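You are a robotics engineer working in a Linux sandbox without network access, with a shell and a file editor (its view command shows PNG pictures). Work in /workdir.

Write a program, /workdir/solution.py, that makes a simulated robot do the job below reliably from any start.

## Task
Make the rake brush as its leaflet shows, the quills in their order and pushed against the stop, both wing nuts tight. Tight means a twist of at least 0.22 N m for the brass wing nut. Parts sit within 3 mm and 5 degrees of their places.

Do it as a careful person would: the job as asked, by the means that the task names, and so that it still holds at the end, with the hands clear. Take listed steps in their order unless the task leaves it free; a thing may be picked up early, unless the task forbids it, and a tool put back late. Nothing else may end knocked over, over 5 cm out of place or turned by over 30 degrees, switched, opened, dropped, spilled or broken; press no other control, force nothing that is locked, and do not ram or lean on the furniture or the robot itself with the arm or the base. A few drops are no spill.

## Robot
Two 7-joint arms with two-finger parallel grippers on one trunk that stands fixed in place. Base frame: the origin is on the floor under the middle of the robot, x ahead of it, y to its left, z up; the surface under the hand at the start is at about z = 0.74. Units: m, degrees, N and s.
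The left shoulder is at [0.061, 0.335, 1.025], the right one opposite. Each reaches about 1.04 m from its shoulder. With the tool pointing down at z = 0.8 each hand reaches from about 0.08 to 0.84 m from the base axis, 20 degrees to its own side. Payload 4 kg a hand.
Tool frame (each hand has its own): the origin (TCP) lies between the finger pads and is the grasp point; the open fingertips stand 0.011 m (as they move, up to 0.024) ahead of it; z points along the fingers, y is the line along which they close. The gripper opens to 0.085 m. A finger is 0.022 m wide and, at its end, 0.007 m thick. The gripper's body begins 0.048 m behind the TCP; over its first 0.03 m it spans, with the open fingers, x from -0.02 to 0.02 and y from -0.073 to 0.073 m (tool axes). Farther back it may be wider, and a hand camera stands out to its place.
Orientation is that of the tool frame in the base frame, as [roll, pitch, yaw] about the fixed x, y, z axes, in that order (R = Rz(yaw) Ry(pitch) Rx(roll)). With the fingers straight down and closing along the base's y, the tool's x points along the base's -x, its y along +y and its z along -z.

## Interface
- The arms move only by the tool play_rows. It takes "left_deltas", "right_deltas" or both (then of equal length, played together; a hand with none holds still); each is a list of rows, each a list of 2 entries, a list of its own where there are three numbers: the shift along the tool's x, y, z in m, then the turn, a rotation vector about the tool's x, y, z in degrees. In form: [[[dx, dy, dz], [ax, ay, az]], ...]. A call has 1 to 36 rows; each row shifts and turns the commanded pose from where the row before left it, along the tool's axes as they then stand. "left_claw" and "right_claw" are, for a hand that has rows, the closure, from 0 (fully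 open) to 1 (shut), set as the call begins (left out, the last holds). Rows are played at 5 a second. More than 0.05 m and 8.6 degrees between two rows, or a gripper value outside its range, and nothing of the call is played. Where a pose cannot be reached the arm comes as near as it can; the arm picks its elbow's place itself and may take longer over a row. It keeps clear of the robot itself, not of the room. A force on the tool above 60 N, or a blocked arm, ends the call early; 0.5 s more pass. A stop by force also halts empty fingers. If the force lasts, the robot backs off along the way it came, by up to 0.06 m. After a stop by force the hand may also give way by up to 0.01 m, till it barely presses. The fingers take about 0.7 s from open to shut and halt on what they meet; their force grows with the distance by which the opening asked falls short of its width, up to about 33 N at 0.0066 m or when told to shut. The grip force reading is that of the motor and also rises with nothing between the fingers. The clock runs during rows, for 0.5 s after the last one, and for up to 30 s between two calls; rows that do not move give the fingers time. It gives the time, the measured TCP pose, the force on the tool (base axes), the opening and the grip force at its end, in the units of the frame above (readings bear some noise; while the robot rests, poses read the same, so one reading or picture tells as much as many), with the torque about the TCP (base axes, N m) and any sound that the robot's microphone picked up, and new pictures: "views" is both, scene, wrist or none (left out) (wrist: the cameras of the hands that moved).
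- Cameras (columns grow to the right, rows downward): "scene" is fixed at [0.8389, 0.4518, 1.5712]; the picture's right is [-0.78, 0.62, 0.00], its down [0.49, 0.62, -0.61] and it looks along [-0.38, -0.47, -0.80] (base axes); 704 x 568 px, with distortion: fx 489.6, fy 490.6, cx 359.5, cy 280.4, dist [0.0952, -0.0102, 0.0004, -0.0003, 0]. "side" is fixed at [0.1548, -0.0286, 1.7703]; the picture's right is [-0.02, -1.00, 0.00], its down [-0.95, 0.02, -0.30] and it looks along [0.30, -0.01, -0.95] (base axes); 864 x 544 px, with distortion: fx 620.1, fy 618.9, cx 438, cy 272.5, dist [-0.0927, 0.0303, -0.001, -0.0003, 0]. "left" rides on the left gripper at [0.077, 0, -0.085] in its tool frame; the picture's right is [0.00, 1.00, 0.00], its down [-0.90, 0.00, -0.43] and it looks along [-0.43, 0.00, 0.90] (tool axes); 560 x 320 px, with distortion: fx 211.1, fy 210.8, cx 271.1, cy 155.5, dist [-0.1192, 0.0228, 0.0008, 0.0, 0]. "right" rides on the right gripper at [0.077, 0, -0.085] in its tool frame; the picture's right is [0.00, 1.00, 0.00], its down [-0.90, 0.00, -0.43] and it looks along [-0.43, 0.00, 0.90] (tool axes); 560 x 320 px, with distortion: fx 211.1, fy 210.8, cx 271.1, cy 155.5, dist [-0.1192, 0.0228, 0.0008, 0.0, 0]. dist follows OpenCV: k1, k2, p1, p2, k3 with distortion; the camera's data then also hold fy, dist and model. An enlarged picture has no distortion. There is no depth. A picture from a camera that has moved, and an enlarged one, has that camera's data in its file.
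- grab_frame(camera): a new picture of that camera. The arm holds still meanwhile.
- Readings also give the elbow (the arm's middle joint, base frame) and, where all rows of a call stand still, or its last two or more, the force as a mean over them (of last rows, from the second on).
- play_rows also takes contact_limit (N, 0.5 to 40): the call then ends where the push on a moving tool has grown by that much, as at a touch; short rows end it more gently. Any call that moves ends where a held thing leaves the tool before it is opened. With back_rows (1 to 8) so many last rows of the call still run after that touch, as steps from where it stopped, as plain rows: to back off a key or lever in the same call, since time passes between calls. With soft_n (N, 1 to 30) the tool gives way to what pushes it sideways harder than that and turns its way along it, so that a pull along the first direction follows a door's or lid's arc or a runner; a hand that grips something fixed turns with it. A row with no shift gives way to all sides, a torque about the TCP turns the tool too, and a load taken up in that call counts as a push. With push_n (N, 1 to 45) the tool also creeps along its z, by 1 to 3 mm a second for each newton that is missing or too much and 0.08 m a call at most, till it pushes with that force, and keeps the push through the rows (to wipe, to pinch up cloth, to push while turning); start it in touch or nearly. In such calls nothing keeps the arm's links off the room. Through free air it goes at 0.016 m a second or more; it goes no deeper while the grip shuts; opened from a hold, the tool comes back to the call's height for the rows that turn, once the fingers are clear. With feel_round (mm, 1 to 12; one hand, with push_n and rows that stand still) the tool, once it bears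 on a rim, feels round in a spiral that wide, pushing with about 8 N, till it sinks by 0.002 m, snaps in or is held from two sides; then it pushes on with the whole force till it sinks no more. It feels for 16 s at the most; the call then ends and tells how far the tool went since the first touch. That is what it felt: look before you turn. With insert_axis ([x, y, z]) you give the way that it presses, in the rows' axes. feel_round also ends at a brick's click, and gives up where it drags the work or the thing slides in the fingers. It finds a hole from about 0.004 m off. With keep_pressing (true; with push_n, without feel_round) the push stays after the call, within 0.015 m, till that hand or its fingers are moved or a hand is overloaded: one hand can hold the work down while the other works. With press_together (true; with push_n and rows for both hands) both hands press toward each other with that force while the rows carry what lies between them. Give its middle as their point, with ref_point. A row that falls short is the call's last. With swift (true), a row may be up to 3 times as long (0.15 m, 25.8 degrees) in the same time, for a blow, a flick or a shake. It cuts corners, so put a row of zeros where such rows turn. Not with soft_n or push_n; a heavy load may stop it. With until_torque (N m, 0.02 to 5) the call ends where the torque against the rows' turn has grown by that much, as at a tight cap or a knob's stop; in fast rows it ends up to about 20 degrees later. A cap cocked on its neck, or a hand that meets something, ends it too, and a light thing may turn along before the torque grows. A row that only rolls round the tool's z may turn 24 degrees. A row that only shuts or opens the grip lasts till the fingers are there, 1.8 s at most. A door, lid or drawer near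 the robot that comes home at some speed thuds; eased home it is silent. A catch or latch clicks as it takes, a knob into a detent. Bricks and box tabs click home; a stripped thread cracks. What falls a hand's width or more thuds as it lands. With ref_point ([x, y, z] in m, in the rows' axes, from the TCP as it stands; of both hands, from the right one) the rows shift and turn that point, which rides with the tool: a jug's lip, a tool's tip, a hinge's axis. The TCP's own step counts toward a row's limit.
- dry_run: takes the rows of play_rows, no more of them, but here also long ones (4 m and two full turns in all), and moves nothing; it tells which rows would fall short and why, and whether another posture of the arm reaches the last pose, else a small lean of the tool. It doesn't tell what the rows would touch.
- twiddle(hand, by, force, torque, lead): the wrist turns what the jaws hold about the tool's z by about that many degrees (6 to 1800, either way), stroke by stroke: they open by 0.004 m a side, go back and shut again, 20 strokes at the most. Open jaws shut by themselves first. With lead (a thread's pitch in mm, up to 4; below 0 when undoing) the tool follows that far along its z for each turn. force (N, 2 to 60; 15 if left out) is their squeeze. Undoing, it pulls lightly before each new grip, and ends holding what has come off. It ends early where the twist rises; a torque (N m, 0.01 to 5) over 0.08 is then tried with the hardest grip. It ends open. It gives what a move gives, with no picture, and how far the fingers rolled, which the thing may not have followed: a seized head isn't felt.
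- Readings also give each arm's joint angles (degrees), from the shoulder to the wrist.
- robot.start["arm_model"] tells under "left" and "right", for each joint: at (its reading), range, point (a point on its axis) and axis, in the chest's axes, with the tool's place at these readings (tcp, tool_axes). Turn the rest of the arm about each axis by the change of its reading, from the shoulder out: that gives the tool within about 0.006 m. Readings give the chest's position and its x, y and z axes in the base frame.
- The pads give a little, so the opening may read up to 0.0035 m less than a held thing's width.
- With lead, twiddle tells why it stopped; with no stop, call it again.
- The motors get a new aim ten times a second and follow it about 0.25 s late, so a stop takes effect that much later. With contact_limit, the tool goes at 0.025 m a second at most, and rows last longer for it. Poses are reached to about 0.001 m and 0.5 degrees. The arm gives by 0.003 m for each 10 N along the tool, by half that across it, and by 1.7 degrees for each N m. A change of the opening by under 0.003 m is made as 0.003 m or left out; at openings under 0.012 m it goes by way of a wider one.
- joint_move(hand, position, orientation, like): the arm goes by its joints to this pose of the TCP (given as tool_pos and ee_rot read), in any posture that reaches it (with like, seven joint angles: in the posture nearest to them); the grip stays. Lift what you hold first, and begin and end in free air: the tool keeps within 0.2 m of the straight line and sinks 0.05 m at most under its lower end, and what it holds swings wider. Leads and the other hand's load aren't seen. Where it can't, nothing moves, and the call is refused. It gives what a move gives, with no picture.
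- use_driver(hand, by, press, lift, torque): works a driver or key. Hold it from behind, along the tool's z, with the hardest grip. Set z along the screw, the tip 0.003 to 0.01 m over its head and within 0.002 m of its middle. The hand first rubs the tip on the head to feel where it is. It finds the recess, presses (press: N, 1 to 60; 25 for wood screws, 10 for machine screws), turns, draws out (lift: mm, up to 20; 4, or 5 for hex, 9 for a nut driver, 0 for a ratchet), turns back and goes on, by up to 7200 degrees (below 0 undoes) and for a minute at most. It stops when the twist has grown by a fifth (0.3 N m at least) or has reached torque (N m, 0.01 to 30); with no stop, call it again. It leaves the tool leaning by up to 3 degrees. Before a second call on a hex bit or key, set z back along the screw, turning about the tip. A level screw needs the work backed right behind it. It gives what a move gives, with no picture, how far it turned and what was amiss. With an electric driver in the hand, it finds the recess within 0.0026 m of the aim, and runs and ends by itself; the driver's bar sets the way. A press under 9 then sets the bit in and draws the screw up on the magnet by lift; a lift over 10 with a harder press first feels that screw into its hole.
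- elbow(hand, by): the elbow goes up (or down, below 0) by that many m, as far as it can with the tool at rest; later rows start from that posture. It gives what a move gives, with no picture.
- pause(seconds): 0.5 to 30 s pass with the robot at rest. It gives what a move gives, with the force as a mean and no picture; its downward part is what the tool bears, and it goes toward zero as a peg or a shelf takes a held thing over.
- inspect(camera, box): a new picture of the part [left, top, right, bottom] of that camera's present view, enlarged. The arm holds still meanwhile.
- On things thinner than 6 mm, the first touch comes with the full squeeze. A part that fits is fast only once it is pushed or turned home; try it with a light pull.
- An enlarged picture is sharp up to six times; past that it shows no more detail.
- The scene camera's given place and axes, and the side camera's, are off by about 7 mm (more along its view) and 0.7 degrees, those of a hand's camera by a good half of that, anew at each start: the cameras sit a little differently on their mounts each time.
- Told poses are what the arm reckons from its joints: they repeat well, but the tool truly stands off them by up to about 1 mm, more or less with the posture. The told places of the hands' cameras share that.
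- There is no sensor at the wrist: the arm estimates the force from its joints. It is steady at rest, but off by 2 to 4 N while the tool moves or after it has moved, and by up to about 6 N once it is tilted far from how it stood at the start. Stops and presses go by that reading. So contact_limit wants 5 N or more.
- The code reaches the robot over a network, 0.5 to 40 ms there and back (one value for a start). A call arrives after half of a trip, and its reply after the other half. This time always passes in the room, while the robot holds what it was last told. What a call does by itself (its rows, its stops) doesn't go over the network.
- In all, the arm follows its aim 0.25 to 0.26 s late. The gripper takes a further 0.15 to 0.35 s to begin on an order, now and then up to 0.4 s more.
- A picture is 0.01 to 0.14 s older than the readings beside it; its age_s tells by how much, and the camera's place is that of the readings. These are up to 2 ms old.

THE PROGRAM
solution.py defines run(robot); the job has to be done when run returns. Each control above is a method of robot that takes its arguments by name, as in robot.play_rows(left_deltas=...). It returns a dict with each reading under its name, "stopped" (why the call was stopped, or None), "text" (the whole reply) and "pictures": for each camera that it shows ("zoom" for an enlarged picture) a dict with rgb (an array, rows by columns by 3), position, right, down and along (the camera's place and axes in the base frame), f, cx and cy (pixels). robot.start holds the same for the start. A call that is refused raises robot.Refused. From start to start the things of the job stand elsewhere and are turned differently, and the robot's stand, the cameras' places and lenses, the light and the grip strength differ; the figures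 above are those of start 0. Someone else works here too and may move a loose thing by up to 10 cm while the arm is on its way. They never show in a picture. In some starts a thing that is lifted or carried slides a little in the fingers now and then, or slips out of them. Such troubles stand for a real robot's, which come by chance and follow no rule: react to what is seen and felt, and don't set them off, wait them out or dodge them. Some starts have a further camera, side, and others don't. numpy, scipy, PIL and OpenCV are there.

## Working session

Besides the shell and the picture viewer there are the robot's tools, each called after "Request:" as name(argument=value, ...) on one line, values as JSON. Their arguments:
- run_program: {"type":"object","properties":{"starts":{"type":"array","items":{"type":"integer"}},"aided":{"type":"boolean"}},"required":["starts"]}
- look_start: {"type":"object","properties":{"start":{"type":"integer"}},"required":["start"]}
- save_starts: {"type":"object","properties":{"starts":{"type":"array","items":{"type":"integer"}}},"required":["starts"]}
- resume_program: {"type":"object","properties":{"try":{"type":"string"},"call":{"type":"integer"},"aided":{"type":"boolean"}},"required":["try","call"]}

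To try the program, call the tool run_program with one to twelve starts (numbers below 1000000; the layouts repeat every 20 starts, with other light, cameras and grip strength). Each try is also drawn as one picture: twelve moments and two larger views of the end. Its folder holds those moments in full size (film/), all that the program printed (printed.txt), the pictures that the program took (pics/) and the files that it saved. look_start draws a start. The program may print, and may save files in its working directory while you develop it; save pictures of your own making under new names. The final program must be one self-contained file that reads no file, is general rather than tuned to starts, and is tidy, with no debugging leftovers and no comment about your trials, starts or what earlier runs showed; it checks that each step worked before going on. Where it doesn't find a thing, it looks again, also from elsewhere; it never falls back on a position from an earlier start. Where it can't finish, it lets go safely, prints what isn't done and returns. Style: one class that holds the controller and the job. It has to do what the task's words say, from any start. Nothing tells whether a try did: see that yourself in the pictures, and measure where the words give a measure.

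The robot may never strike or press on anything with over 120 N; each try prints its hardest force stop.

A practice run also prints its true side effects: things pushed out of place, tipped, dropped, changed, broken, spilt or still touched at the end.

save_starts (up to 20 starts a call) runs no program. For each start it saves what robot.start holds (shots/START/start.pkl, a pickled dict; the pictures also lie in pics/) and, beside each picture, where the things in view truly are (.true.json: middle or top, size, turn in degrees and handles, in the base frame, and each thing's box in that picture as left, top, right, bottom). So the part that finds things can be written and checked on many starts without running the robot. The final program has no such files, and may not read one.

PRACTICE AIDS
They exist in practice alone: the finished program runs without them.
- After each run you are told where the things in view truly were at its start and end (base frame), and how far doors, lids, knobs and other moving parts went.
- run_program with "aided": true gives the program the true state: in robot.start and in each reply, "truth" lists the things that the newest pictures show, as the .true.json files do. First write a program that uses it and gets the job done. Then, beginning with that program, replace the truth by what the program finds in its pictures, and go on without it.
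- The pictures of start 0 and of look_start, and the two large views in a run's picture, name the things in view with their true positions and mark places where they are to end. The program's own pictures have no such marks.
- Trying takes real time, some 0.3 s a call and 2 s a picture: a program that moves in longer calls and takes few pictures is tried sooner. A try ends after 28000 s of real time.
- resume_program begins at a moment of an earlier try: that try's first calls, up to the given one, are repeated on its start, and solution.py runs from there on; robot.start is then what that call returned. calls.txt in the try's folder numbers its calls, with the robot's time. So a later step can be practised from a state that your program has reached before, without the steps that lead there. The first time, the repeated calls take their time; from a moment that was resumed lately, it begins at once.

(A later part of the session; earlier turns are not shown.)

View /workdir/v/scenes0.png

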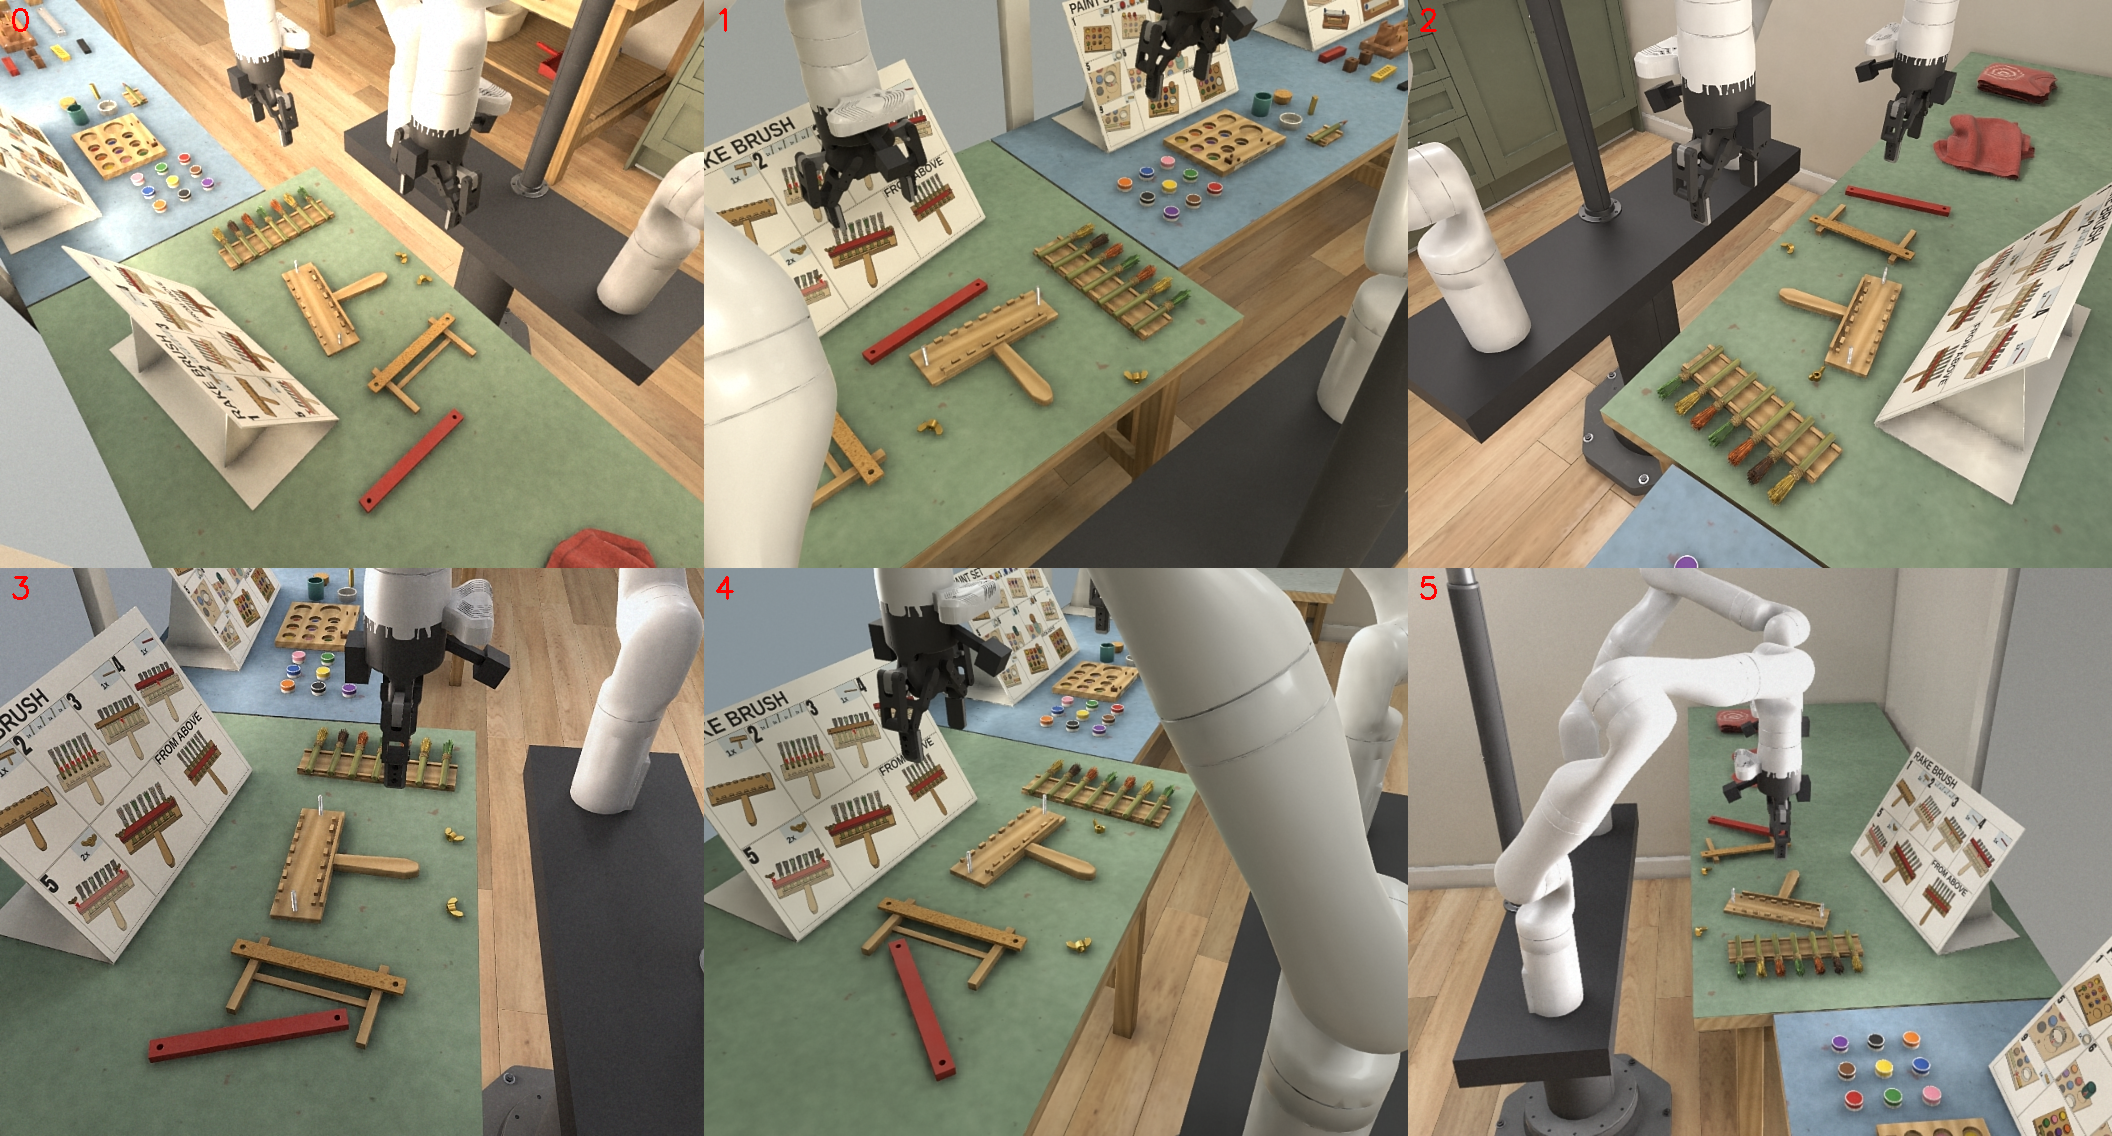

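View /workdir/v/scenes6.png

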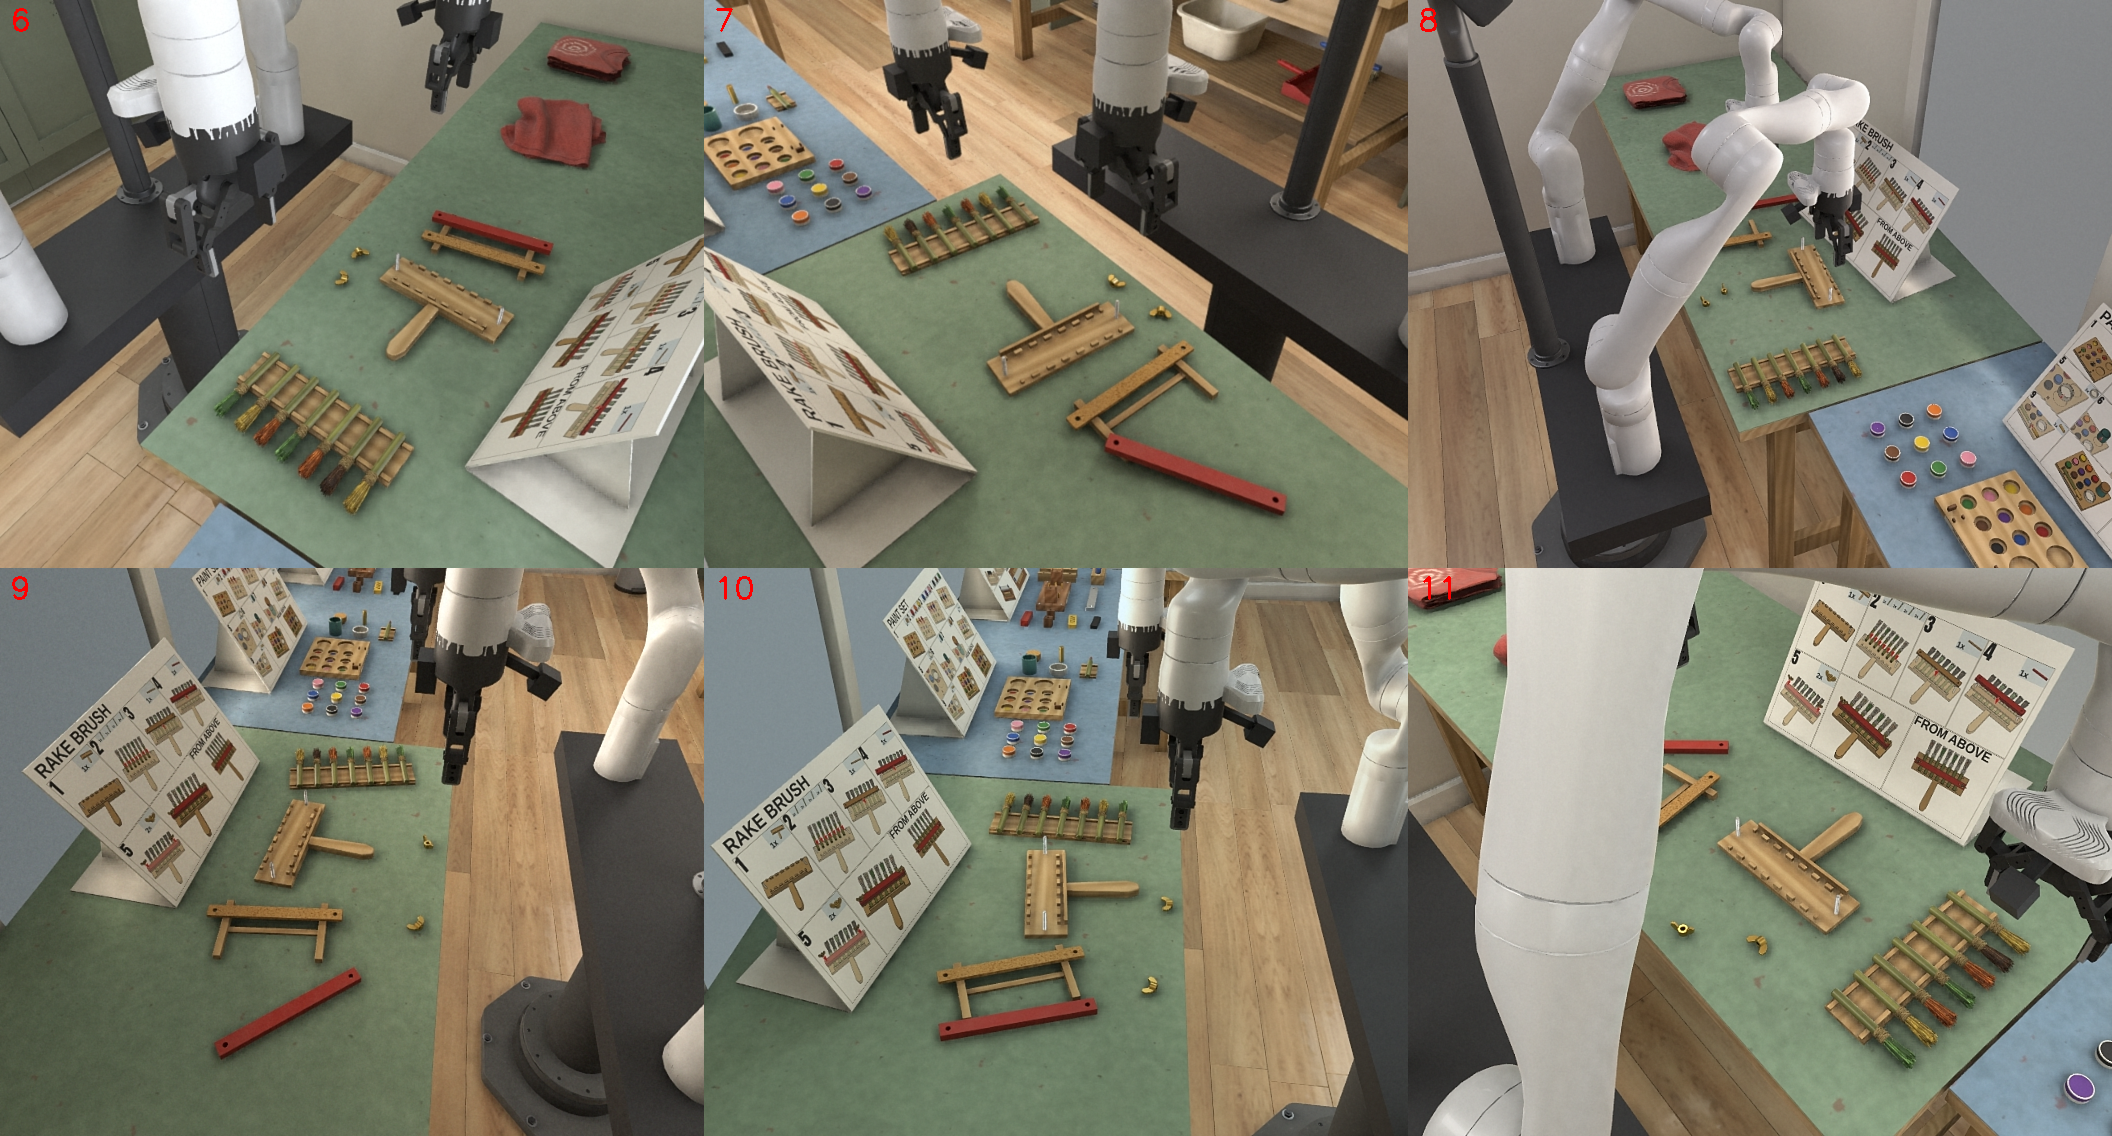

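View /workdir/v/scenes12.png

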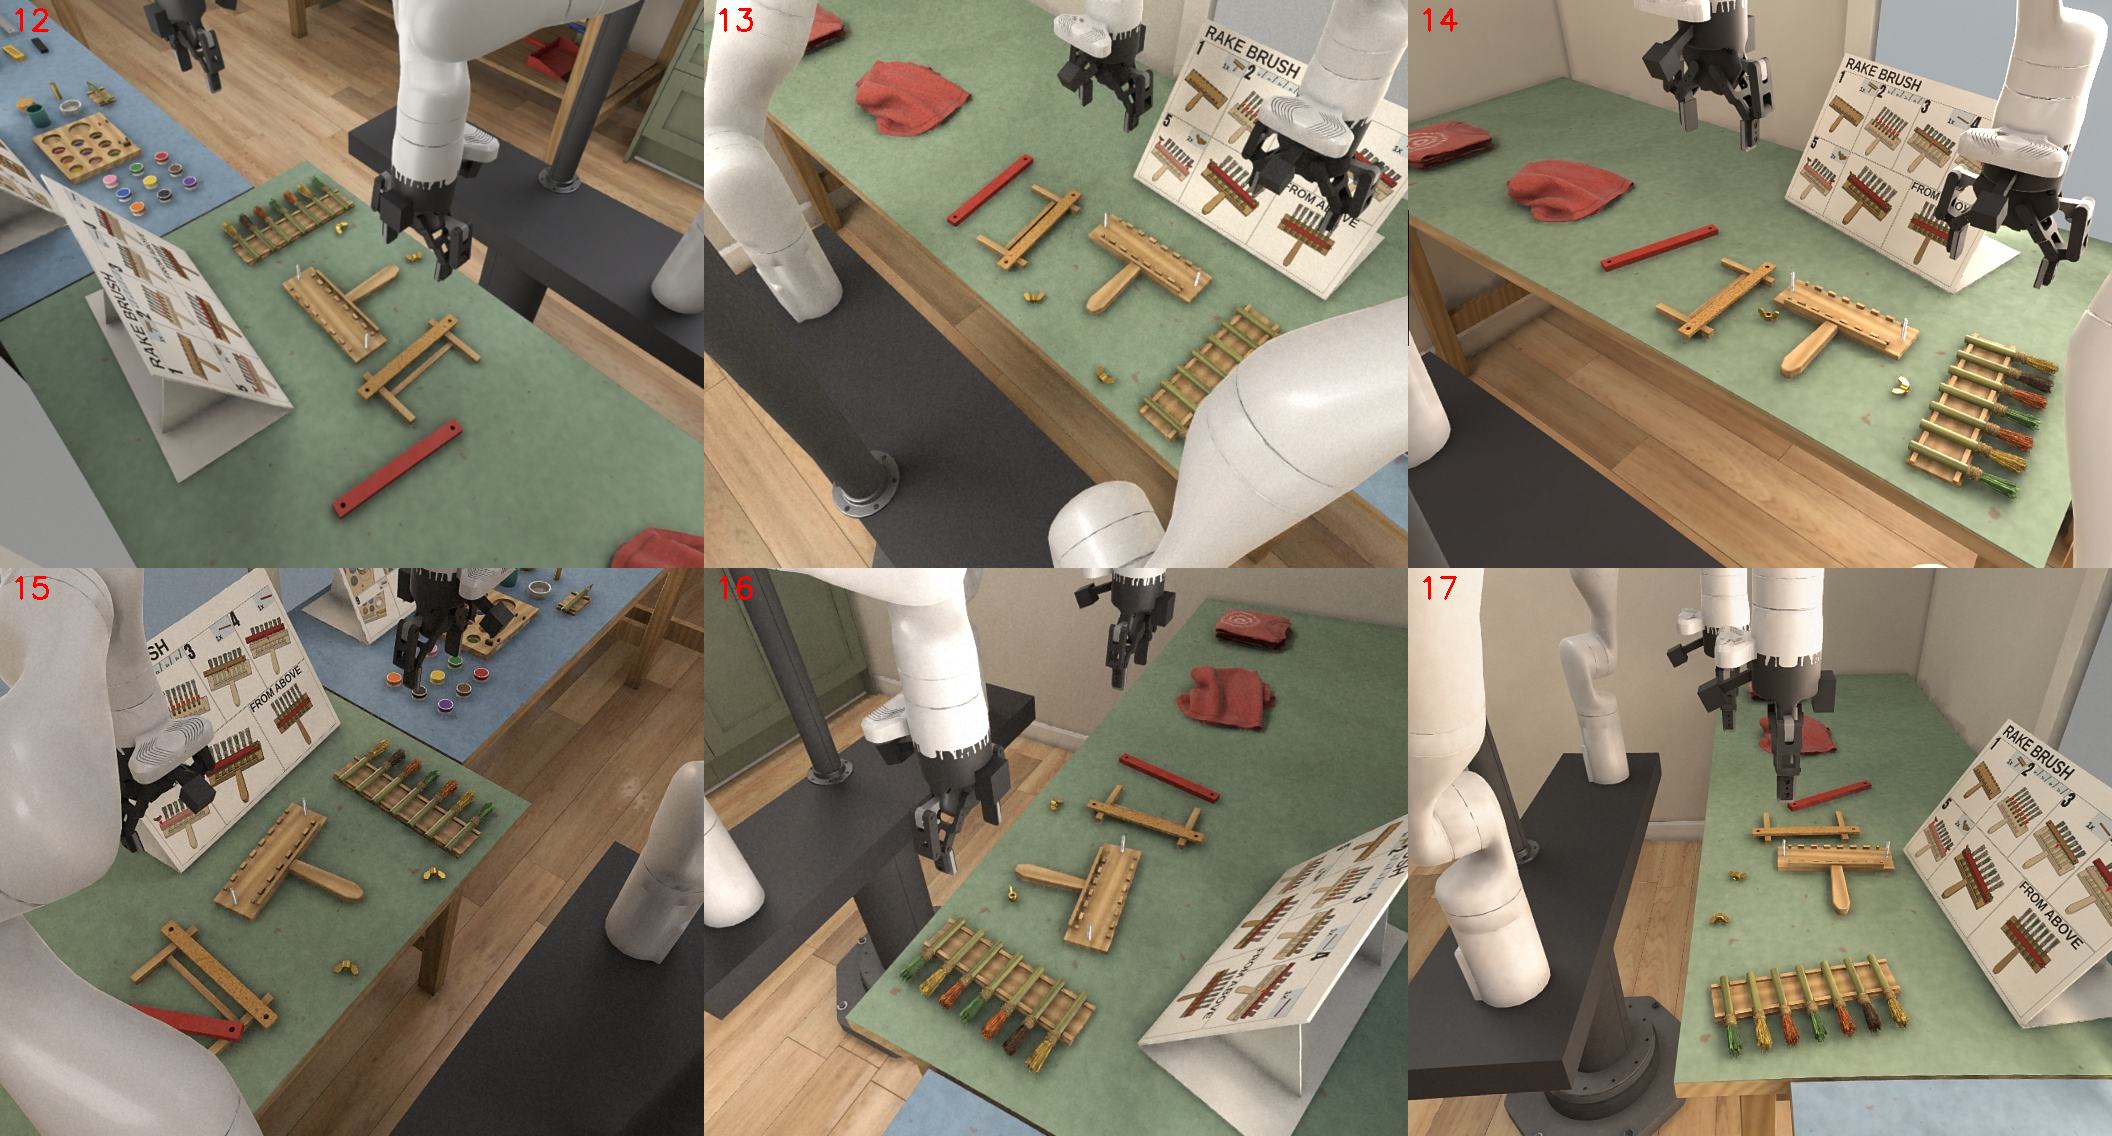

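```bash
cd /workdir; cat > truth_tab2.py <<'E'
import json,glob,pickle,sys
for s in map(int,sys.argv[1:]):
    th={}
    for f in sorted(glob.glob(f'shots/{s}/pics/*.true.json')):
        for t in json.load(open(f))['things']:
            th[(t['name'],tuple(t['centre']))]=t
    d=pickle.load(open(f'shots/{s}/start.pkl','rb'))
    print('==',s,'side' in d['pictures'],'order',''.join(k[0][0] for k in sorted((k for k in th if k[0].endswith(' quill')),key=lambda k:k[1][0])), d['pictures']['scene']['position'])
    o=[]
    for k in sorted(th):
        t=th[k]
        if t['name'].endswith('quill') or 'pan' in t['name']: continue
        o.append(f"{t['name'].split()[-2][:4]}{t['name'].split()[-1][:4]} {t['centre']} y{t['yaw']:.0f} t{t['tilt']}")
    print('   ',' | '.join(o))
E
python3 truth_tab2.py $(seq 0 19)
```

```text
== 0 True order ifpipcf [0.8389 0.4518 1.5712]
    barrest [0.479, 0.194, 0.746] y-85 t0 | wingnut [0.34, -0.024, 0.747] y81 t90 | wingnut [0.345, 0.052, 0.747] y160 t90 | corkstri [0.481, 0.167, 0.755] y5 t0 | quilrest [0.51, -0.257, 0.745] y-92 t0 | bruspadd [0.496, -0.022, 0.764] y-100 t0 | clambar [0.612, 0.309, 0.746] y-177 t0
== 1 True order ifpipcf [-0.1181  0.3254  1.4801]
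    barrest [0.473, 0.261, 0.746] y-88 t0 | wingnut [0.276, -0.13, 0.747] y53 t90 | wingnut [0.389, 0.139, 0.747] y-142 t90 | corkstri [0.474, 0.233, 0.755] y2 t0 | quilrest [0.455, -0.221, 0.745] y-89 t0 | brusleaf [0.771, 0.045, 0.873] y-77 t0 | bruspadd [0.417, -0.01, 0.764] y-92 t0 | clambar [0.565, 0.037, 0.746] y-84 t0
== 2 True order ifpipcf [ 0.7762 -0.6042  1.4336]
    barrest [0.449, 0.242, 0.746] y-90 t0 | wingnut [0.345, 0.114, 0.747] y-26 t90 | wingnut [0.546, -0.124, 0.749] y-106 t0 | corkstri [0.449, 0.214, 0.755] y0 t0 | quilrest [0.499, -0.22, 0.745] y-100 t0 | brusleaf [0.757, 0.057, 0.873] y-92 t0 | bruspadd [0.496, 0.012, 0.764] y-81 t0 | clambar [0.455, 0.379, 0.746] y12 t0
== 3 True order ifpipcf [0.3483 0.5351 1.4159]
    barrest [0.463, 0.097, 0.746] y-99 t0 | wingnut [0.291, -0.055, 0.747] y-72 t90 | wingnut [0.294, -0.201, 0.747] y-40 t90 | corkstri [0.459, 0.069, 0.755] y-9 t0 | bruspadd [0.439, -0.121, 0.764] y-91 t0 | clambar [0.52, 0.164, 0.746] y17 t0
== 4 True order ifpipcf [0.1187 0.7304 1.3564]
    barrest [0.529, 0.195, 0.746] y-90 t0 | wingnut [0.352, 0.13, 0.747] y39 t90 | wingnut [0.426, -0.144, 0.749] y-36 t0 | corkstri [0.529, 0.167, 0.755] y0 t0 | quilrest [0.467, -0.232, 0.745] y-94 t0 | brusleaf [0.781, 0.047, 0.873] y-96 t0 | bruspadd [0.483, -0.037, 0.764] y-101 t0 | clambar [0.496, 0.296, 0.746] y-42 t0
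== 5 True order ifpipcf [ 0.3371 -1.4245  1.6935]
    barrest [0.439, 0.192, 0.746] y-80 t0 | wingnut [0.325, -0.152, 0.747] y57 t90 | wingnut [0.343, 0.084, 0.747] y59 t90 | corkstri [0.444, 0.165, 0.755] y10 t0 | quilrest [0.515, -0.223, 0.745] y-90 t0 | brusleaf [0.843, -0.038, 0.873] y-77 t0 | bruspadd [0.516, -0.033, 0.764] y158 t0 | clambar [0.453, 0.279, 0.754] y-34 t5
== 6 True order ifpipcf [ 0.8122 -0.5798  1.4567]
    barrest [0.606, 0.212, 0.746] y-84 t0 | wingnut [0.419, 0.073, 0.747] y52 t90 | wingnut [0.426, 0.003, 0.747] y-76 t90 | corkstri [0.609, 0.184, 0.755] y6 t0 | quilrest [0.543, -0.237, 0.745] y-95 t0 | bruspadd [0.59, -0.006, 0.764] y-7 t0 | clambar [0.603, 0.24, 0.758] y6 t0
== 7 True order ifpipcf [0.8855 0.496  1.4935]
    barrest [0.469, 0.146, 0.746] y-91 t0 | wingnut [0.336, 0.042, 0.747] y132 t90 | wingnut [0.344, -0.056, 0.747] y-82 t90 | corkstri [0.469, 0.118, 0.755] y-1 t0 | quilrest [0.473, -0.317, 0.745] y-97 t0 | bruspadd [0.494, -0.066, 0.764] y-5 t0 | clambar [0.505, 0.265, 0.753] y-59 t4
== 8 True order ifpipcf [ 1.1000e-03 -1.2396e+00  1.9191e+00]
    barrest [0.425, 0.243, 0.746] y-95 t0 | wingnut [0.304, 0.026, 0.749] y-71 t0 | wingnut [0.358, 0.051, 0.749] y-94 t0 | corkstri [0.423, 0.215, 0.755] y-5 t0 | quilrest [0.421, -0.223, 0.745] y-90 t0 | brusleaf [0.77, 0.095, 0.873] y-82 t0 | bruspadd [0.518, 0.03, 0.764] y-94 t0 | clambar [0.573, 0.355, 0.746] y-5 t0
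== 9 True order ifpipcf [0.461  0.7051 1.4767]
    barrest [0.681, 0.218, 0.746] y-83 t0 | wingnut [0.446, -0.024, 0.749] y-56 t0 | wingnut [0.449, 0.167, 0.747] y51 t90 | corkstri [0.685, 0.19, 0.755] y7 t0 | quilrest [0.625, -0.206, 0.745] y-76 t0 | bruspadd [0.641, 0.014, 0.764] y-94 t0 | clambar [0.615, 0.348, 0.746] y41 t0
== 10 True order ifpipcf [0.5141 0.9087 1.5883]
    wingnut [0.434, -0.078, 0.747] y95 t90 | wingnut [0.459, 0.11, 0.747] y69 t90 | corkstri [0.67, 0.096, 0.755] y20 t0 | quilrest [0.636, -0.281, 0.745] y-91 t0 | bruspadd [0.579, -0.098, 0.764] y-83 t0 | clambar [0.644, 0.191, 0.746] y18 t0
== 11 True order ifpipcf [ 0.0759 -0.5722  1.5206]
    wingnut [0.346, -0.086, 0.749] y-60 t0 | wingnut [0.409, -0.169, 0.747] y-90 t90 | corkstri [0.453, 0.101, 0.755] y11 t0 | quilrest [0.548, -0.321, 0.745] y-88 t0 | bruspadd [0.579, -0.099, 0.764] y93 t0 | clambar [0.542, 0.244, 0.746] y139 t0
== 12 True order ifpipcf [0.9095 0.4045 1.5263]
    barrest [0.522, 0.125, 0.746] y-90 t0 | wingnut [0.349, -0.057, 0.747] y-26 t90 | wingnut [0.402, -0.218, 0.747] y-158 t90 | corkstri [0.522, 0.097, 0.755] y0 t0 | quilrest [0.466, -0.289, 0.745] y-92 t0 | bruspadd [0.494, -0.062, 0.764] y-93 t0 | clambar [0.666, 0.215, 0.746] y172 t0
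== 13 True order ifpipcf [-0.0427 -0.3846  1.5731]
    barrest [0.423, 0.185, 0.746] y-82 t0 | wingnut [0.289, -0.126, 0.747] y88 t90 | wingnut [0.315, 0.059, 0.747] y136 t90 | corkstri [0.427, 0.157, 0.755] y8 t0 | quilrest [0.417, -0.234, 0.745] y-91 t0 | brusleaf [0.748, -0.081, 0.873] y-90 t0 | bruspadd [0.456, -0.024, 0.764] y-88 t0 | clambar [0.436, 0.305, 0.746] y6 t0
== 14 True order ifpipcf [-0.1081 -0.3489  1.3747]
    barrest [0.506, 0.214, 0.746] y-90 t0 | wingnut [0.498, -0.122, 0.747] y-173 t90 | wingnut [0.513, 0.114, 0.749] y-73 t0 | corkstri [0.506, 0.186, 0.755] y0 t0 | quilrest [0.529, -0.201, 0.745] y-84 t0 | bruspadd [0.52, 0.02, 0.764] y-90 t0 | clambar [0.556, 0.388, 0.746] y-19 t0
== 15 True order ifpipcf [0.031  0.3224 1.6054]
    barrest [0.477, 0.14, 0.746] y-92 t0 | wingnut [0.344, -0.22, 0.747] y-138 t90 | wingnut [0.344, -0.01, 0.747] y-148 t90 | corkstri [0.476, 0.112, 0.755] y-2 t0 | quilrest [0.47, -0.308, 0.745] y-91 t0 | brusleaf [0.763, -0.173, 0.873] y-85 t0 | bruspadd [0.498, -0.095, 0.764] y-79 t0 | clambar [0.483, 0.205, 0.753] y-152 t4
== 16 True order ifpipcf [ 0.8054 -0.6091  1.4425]
    barrest [0.577, 0.172, 0.746] y-89 t0 | wingnut [0.406, 0.12, 0.747] y85 t90 | wingnut [0.452, -0.118, 0.749] y-44 t0 | corkstri [0.578, 0.144, 0.755] y1 t0 | quilrest [0.52, -0.249, 0.745] y-97 t0 | bruspadd [0.523, -0.051, 0.764] y-82 t0 | clambar [0.569, 0.299, 0.746] y169 t0
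== 17 True order ifpipcf [ 0.4024 -0.8898  1.3655]
    barrest [0.522, 0.07, 0.746] y-90 t0 | wingnut [0.352, -0.214, 0.747] y2 t90 | wingnut [0.381, -0.093, 0.747] y165 t90 | corkstri [0.522, 0.042, 0.755] y0 t0 | quilrest [0.483, -0.365, 0.745] y-81 t0 | bruspadd [0.568, -0.108, 0.764] y-3 t0 | clambar [0.596, 0.206, 0.746] y27 t0
== 18 True order ifpipcf [-0.0288  0.3244  1.5871]
    barrest [0.456, 0.139, 0.746] y-90 t0 | wingnut [0.25, 0.097, 0.747] y173 t90 | wingnut [0.256, -0.03, 0.747] y-7 t90 | corkstri [0.456, 0.111, 0.755] y0 t0 | quilrest [0.445, -0.291, 0.745] y-99 t0 | brusleaf [0.712, -0.105, 0.873] y-86 t0 | bruspadd [0.412, -0.07, 0.764] y-95 t0 | clambar [0.42, 0.196, 0.746] y159 t0
== 19 True order ifpipcf [0.4022 0.7485 1.3591]
    barrest [0.573, 0.261, 0.746] y-89 t0 | wingnut [0.341, 0.045, 0.747] y73 t90 | wingnut [0.353, -0.06, 0.747] y-85 t90 | corkstri [0.574, 0.233, 0.755] y1 t0 | quilrest [0.48, -0.217, 0.745] y-90 t0 | brusleaf [0.796, -0.048, 0.873] y-99 t0 | bruspadd [0.49, 0.014, 0.764] y-97 t0 | clambar [0.575, 0.307, 0.758] y9 t0
```

```bash
cd /workdir; cat > lib0.py <<'E'
import numpy as np, cv2, pickle
from scipy.spatial.transform import Rotation as Rot
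def RR(rpy): return Rot.from_euler('xyz',rpy,degrees=True).as_matrix()
def down(yaw,lean=0):
    "tool down; yaw 0: tool x along -x base. lean>0: fingers point away from camera side"
    return Rot.from_euler('z',yaw,degrees=True).as_matrix()@np.diag([-1.,1,-1])@Rot.from_euler('y',lean,degrees=True).as_matrix()
class B:
    def __init__(s,robot):
        s.r=robot; s.last=robot.start; s.n=0
        s.cmd={h:s.pose(h) for h in('left','right')}
    def pose(s,h): return np.array(s.last[h+'_tool_pos']),RR(s.last[h+'_ee_rot'])
    def rows(s,p0,R0,p1,R1,step=0.04,ang=8):
        rv=Rot.from_matrix(R0.T@R1).as_rotvec()
        n=int(max(1,np.ceil(np.linalg.norm(p1-p0)/step),np.ceil(np.degrees(np.linalg.norm(rv))/ang)))
        out=[];R=R0
        for i in range(n):
            out.append([(R.T@(p1-p0)/n).tolist(),np.degrees(rv/n).tolist()]); R=R@Rot.from_rotvec(rv/n).as_matrix()
        return out
    def go(s,h,p,R=None,claw=None,step=0.04,ang=8,hold=1,**k):
        p0,R0=s.cmd[h]; p=np.array(p,float); R=R0 if R is None else R
        rows=s.rows(p0,R0,p,R,step,ang)+[[[0,0,0],[0,0,0]]]*hold
        while rows:
            a={h+'_deltas':rows[:36]}; rows=rows[36:]
            if claw is not None: a[h+'_claw']=claw
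            s.last=s.r.play_rows(**a,**k)
            if s.last['stopped']: break
        s.cmd[h]=(p,R) if not s.last['stopped'] else s.pose(h)
        q,Q=s.pose(h)
        print(h,'go',np.round(p,4),'err mm',np.round((q-p)*1e3,1),'deg',np.round(np.degrees(Rot.from_matrix(Q@R.T).as_rotvec()),2),s.last['stopped'],'F',s.last[h+'_force'],'open',s.last[h+'_opening'],s.last[h+'_grasp_force'],'t',s.last['clock'])
        return s.last
    def save(s,name,pic):
        cv2.imwrite(name+'.png',pic['rgb'][...,::-1]); pickle.dump(dict(pic,last={k:v for k,v in s.last.items() if k!='pictures'}),open(name+'.pkl','wb'))
    def shot(s,cam,name=None):
        s.last=s.r.grab_frame(camera=cam); p=s.last['pictures'][cam]
        if name: s.save(name,p)
        return p
    def zoom(s,cam,box,name=None):
        r=s.r.inspect(camera=cam,box=[int(b) for b in box]); p=r['pictures']['zoom']
        if name: s.save(name,p)
        return p
E
cp lib0.py solution.py; cat >> solution.py <<'E'
def run(robot):
    b=B(robot)
    print(robot.start.get('truth'))
    b.go('left',[0.35,0.40,1.05],down(0))
    b.go('right',[0.35,-0.40,1.05],down(0))
    r=robot.grab_frame(camera='side'); print(r.keys()); print(r['text'])
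    r=robot.inspect(camera='side',box=[280,0,560,175]); print(r.keys(), r['text'], {k:(v if k!='rgb' else v.shape) for k,v in r['pictures']['zoom'].items()})
    b.zoom('side',[280,0,560,175],'leaf')
    b.zoom('side',[370,190,520,320],'pad')
    b.go('left',[0.50,0.05,1.02],down(0,-60))
    b.shot('left','leafl')
    b.zoom('left',[130,40,430,220],'leafz')
    b.go('left',[0.35,0.40,1.05],down(0))
    b.go('right',[0.50,-0.03,0.88],down(0,25))
    b.shot('right','pad_r')
    r=robot.inspect(camera='right',box=[180,100,360,200]); print(r.keys(), r['text'], {k:(v if k!='rgb' else v.shape) for k,v in r['pictures']['zoom'].items()})
E
```

```text
(no output)
```

Request:
run_program(starts=[0], aided=true)

```text
start 0: the program ran to its end; ended at 16 s after 13 calls; force stops 0; side effects: none; picture: runs/002_start0/film.png
truly, at the start (base frame, m): rake brush paddle middle [0.496, -0.022, 0.764], turned -100.0 degrees; pine needle quill middle [0.471, -0.282, 0.752], turned -2.0 degrees; flax quill middle [0.622, -0.287, 0.752], turned -2.0 degrees; iris leaf quill middle [0.395, -0.28, 0.752], turned -2.0 degrees; coconut fibre quill middle [0.584, -0.286, 0.752], turned -2.0 degrees; iris leaf quill middle [0.508, -0.284, 0.752], turned -2.0 degrees; flax quill middle [0.434, -0.281, 0.752], turned 178.0 degrees; pine needle quill middle [0.548, -0.285, 0.752], turned 178.0 degrees; cork strip middle [0.481, 0.167, 0.755], turned 5.0 degrees; red clamp bar middle [0.612, 0.309, 0.746], turned -177.0 degrees; brass wing nut middle [0.345, 0.052, 0.747], turned 160.0 degrees; brass wing nut middle [0.34, -0.024, 0.747], turned 81.0 degrees; quill rest middle [0.51, -0.257, 0.745], turned -92.0 degrees; bar rest middle [0.479, 0.194, 0.746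], turned -85.0 degrees; purple paint pan middle [0.557, -0.498, 0.748], turned -90.0 degrees; black paint pan middle [0.619, -0.498, 0.748], turned -90.0 degrees
truly, at the end (base frame, m): rake brush paddle middle [0.496, -0.022, 0.764], turned -100.0 degrees; pine needle quill middle [0.471, -0.282, 0.752], turned -2.0 degrees; flax quill middle [0.622, -0.287, 0.752], turned -2.0 degrees; iris leaf quill middle [0.395, -0.28, 0.752], turned -2.0 degrees; coconut fibre quill middle [0.584, -0.286, 0.752], turned -2.0 degrees; iris leaf quill middle [0.508, -0.284, 0.752], turned -2.0 degrees; flax quill middle [0.434, -0.281, 0.752], turned 178.0 degrees; pine needle quill middle [0.548, -0.285, 0.752], turned 178.0 degrees; cork strip middle [0.481, 0.167, 0.755], turned 5.0 degrees; red clamp bar middle [0.612, 0.309, 0.746], turned -177.0 degrees; brass wing nut middle [0.345, 0.052, 0.747], turned 160.0 degrees; brass wing nut middle [0.34, -0.024, 0.747], turned 81.0 degrees; bar rest middle [0.479, 0.194, 0.746], turned -85.0 degrees; quill rest middle [0.51, -0.257, 0.745], turned -92.0 degrees; rake brush leaflet middle [0.795, -0.012, 0.873], turned -81.0 degrees; red t-shirt middle [0.539, 0.671, 0.756], its own corners (two of the hem, then the upper outer ends) [[0.467, 0.622, 0.742], [0.643, 0.555, 0.752], [0.623, 0.658, 0.749], [0.561, 0.781, 0.741]], the middle of its top edge [0.624, 0.629, 0.746], 36% lying open
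]}, {'name': 'red clamp bar', 'centre': [0.612, 0.309, 0.746], 'size': [0.224, 0.022, 0.012], 'yaw': -177.0, 'tilt': 0, 'foot_top_z': [0.74, 0.752]}, {'name': 'brass wing nut', 'centre': [0.345, 0.052, 0.747], 'size': [0.034, 0.014, 0.018], 'yaw': 160.0, 'tilt': 90, 'foot_top_z': [0.74, 0.754]}, {'name': 'brass wing nut', 'centre': [0.34, -0.024, 0.747], 'size': [0.034, 0.014, 0.018], 'yaw': 81.0, 'tilt': 90, 'foot_top_z': [0.74, 0.754]}, {'name': 'quill rest', 'centre': [0.51, -0.257, 0.745], 'size': [0.066, 0.27, 0.011], 'yaw': -92.0, 'tilt': 0, 'foot_top_z': [0.74, 0.751]}, {'name': 'bar rest', 'centre': [0.479, 0.194, 0.746], 'size': [0.11, 0.172, 0.012], 'yaw': -85.0, 'tilt': 0, 'foot_top_z': [0.74, 0.752]}, {'name': 'purple paint pan', 'centre': [0.557, -0.498, 0.748], 'size': [0.028, 0.028, 0.016], 'yaw': -90.0, 'tilt': 0, 'foot_top_z': [0.74, 0.757]}, {'name': 'black paint pan', 'centre': [0.619, -0.498, 0.748], 'size': [0.028, 0.028, 0.016], 'yaw': -90.0, 'tilt': 0, 'foot_top_z': [0.74, 0.757]}]
left go [0.35 0.4  1.05] err mm [-0.2 -0.2  0.5] deg [-0.1 -0.   0.1] None F [0.2, -0.1, 1.9] open 0.0853 0.1 t 3.6
right go [ 0.35 -0.4   1.05] err mm [-0.3  0.  -0.1] deg [ 0.  -0.1  0. ] None F [-1.4, 0.4, 0.8] open 0.0853 0.1 t 5.5
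dict_keys(['stopped', 'text', 'taken', 'truth', 'pictures'])
taken
dict_keys(['stopped', 'text', '3.00 times; it has an f, cx and cy of its own', 'truth', 'pictures']) 3.00 times; it has an f, cx and cy of its own {'position': array([ 0.1548, -0.0286,  1.7703]), 'right': array([-0.0191, -0.9998,  0.    ]), 'down': array([-0.9541,  0.0182, -0.2989]), 'along': array([ 0.2989, -0.0057, -0.9543]), 'f': 1863.0, 'cx': 487.4, 'cy': 837.8, 'age_s': 0.114, 'rgb': (544, 864, 3)}
left go [0.5  0.05 1.02] err mm [-0.7  0.  -0.3] deg [ 0.1   0.2  -0.33] None F [-1.8, 2.3, 0.6] open 0.0853 0.1 t 9.1
left go [0.35 0.4  1.05] err mm [-0.2 -0.5  0. ] deg [-0.3  0.1 -0.1] None F [1.2, 0.3, 0.9] open 0.0853 0.1 t 12.4
right go [ 0.5  -0.03  0.88] err mm [-0.1 -0.7 -0.7] deg [-0.09  0.3  -0.06] None F [-1.1, -0.2, -0.7] open 0.0853 0.1 t 15.6
dict_keys(['stopped', 'text', '3.01 times; it has an f, cx and cy of its own', 'truth', 'pictures']) 3.01 times; it has an f, cx and cy of its own {'position': array([ 0.4671, -0.03  ,  0.989 ]), 'right': array([ 1.7e-03,  1.0e+00, -3.0e-04]), 'down': array([ 1.    , -0.0017,  0.005 ]), 'along': array([ 5.e-03, -3.e-04, -1.e+00]), 'f': 636.3, 'cx': 283.5, 'cy': 176.6, 'age_s': 0.104, 'rgb': (318, 560, 3)}
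```

```bash
cd /workdir; ls -R runs/002_start0; cat runs/002_start0/calls.txt | cut -c1-200; ls
```

```text
runs/002_start0:
calls.txt
film
film.png
leaf.pkl
leaf.png
leafl.pkl
leafl.png
leafz.pkl
leafz.png
pad.pkl
pad.png
pad_r.pkl
pad_r.png
pics
printed.txt
solution.py

runs/002_start0/film:
00_0s.png
01_0s.png
02_6s.png
03_6s.png
04_6s.png
05_6s.png
06_12s.png
07_12s.png
08_12s.png
09_12s.png
10_16s.png
11_16s.png

runs/002_start0/pics:
000_left.json
000_left.png
000_right.json
000_right.png
000_scene.json
000_scene.png
000_side.json
000_side.png
004_side.json
004_side.png
005_zoom.json
005_zoom.png
006_zoom.json
006_zoom.png
007_zoom.json
007_zoom.png
009_left.json
009_left.png
010_zoom.json
010_zoom.png
014_right.json
014_right.png
015_zoom.json
015_zoom.png
1 3.6 s play_rows
2 5.5 s play_rows
3 5.5 s grab_frame
4 5.6 s inspect
5 5.6 s inspect
6 5.6 s inspect
7 9.1 s play_rows
8 9.1 s grab_frame
9 9.1 s inspect
10 12.4 s play_rows
11 15.6 s play_rows
12 15.6 s grab_frame
13 15.6 s inspect
lib0.py
pics
runs
shots
solution.py
start0
truth_tab.py
truth_tab2.py
v
```

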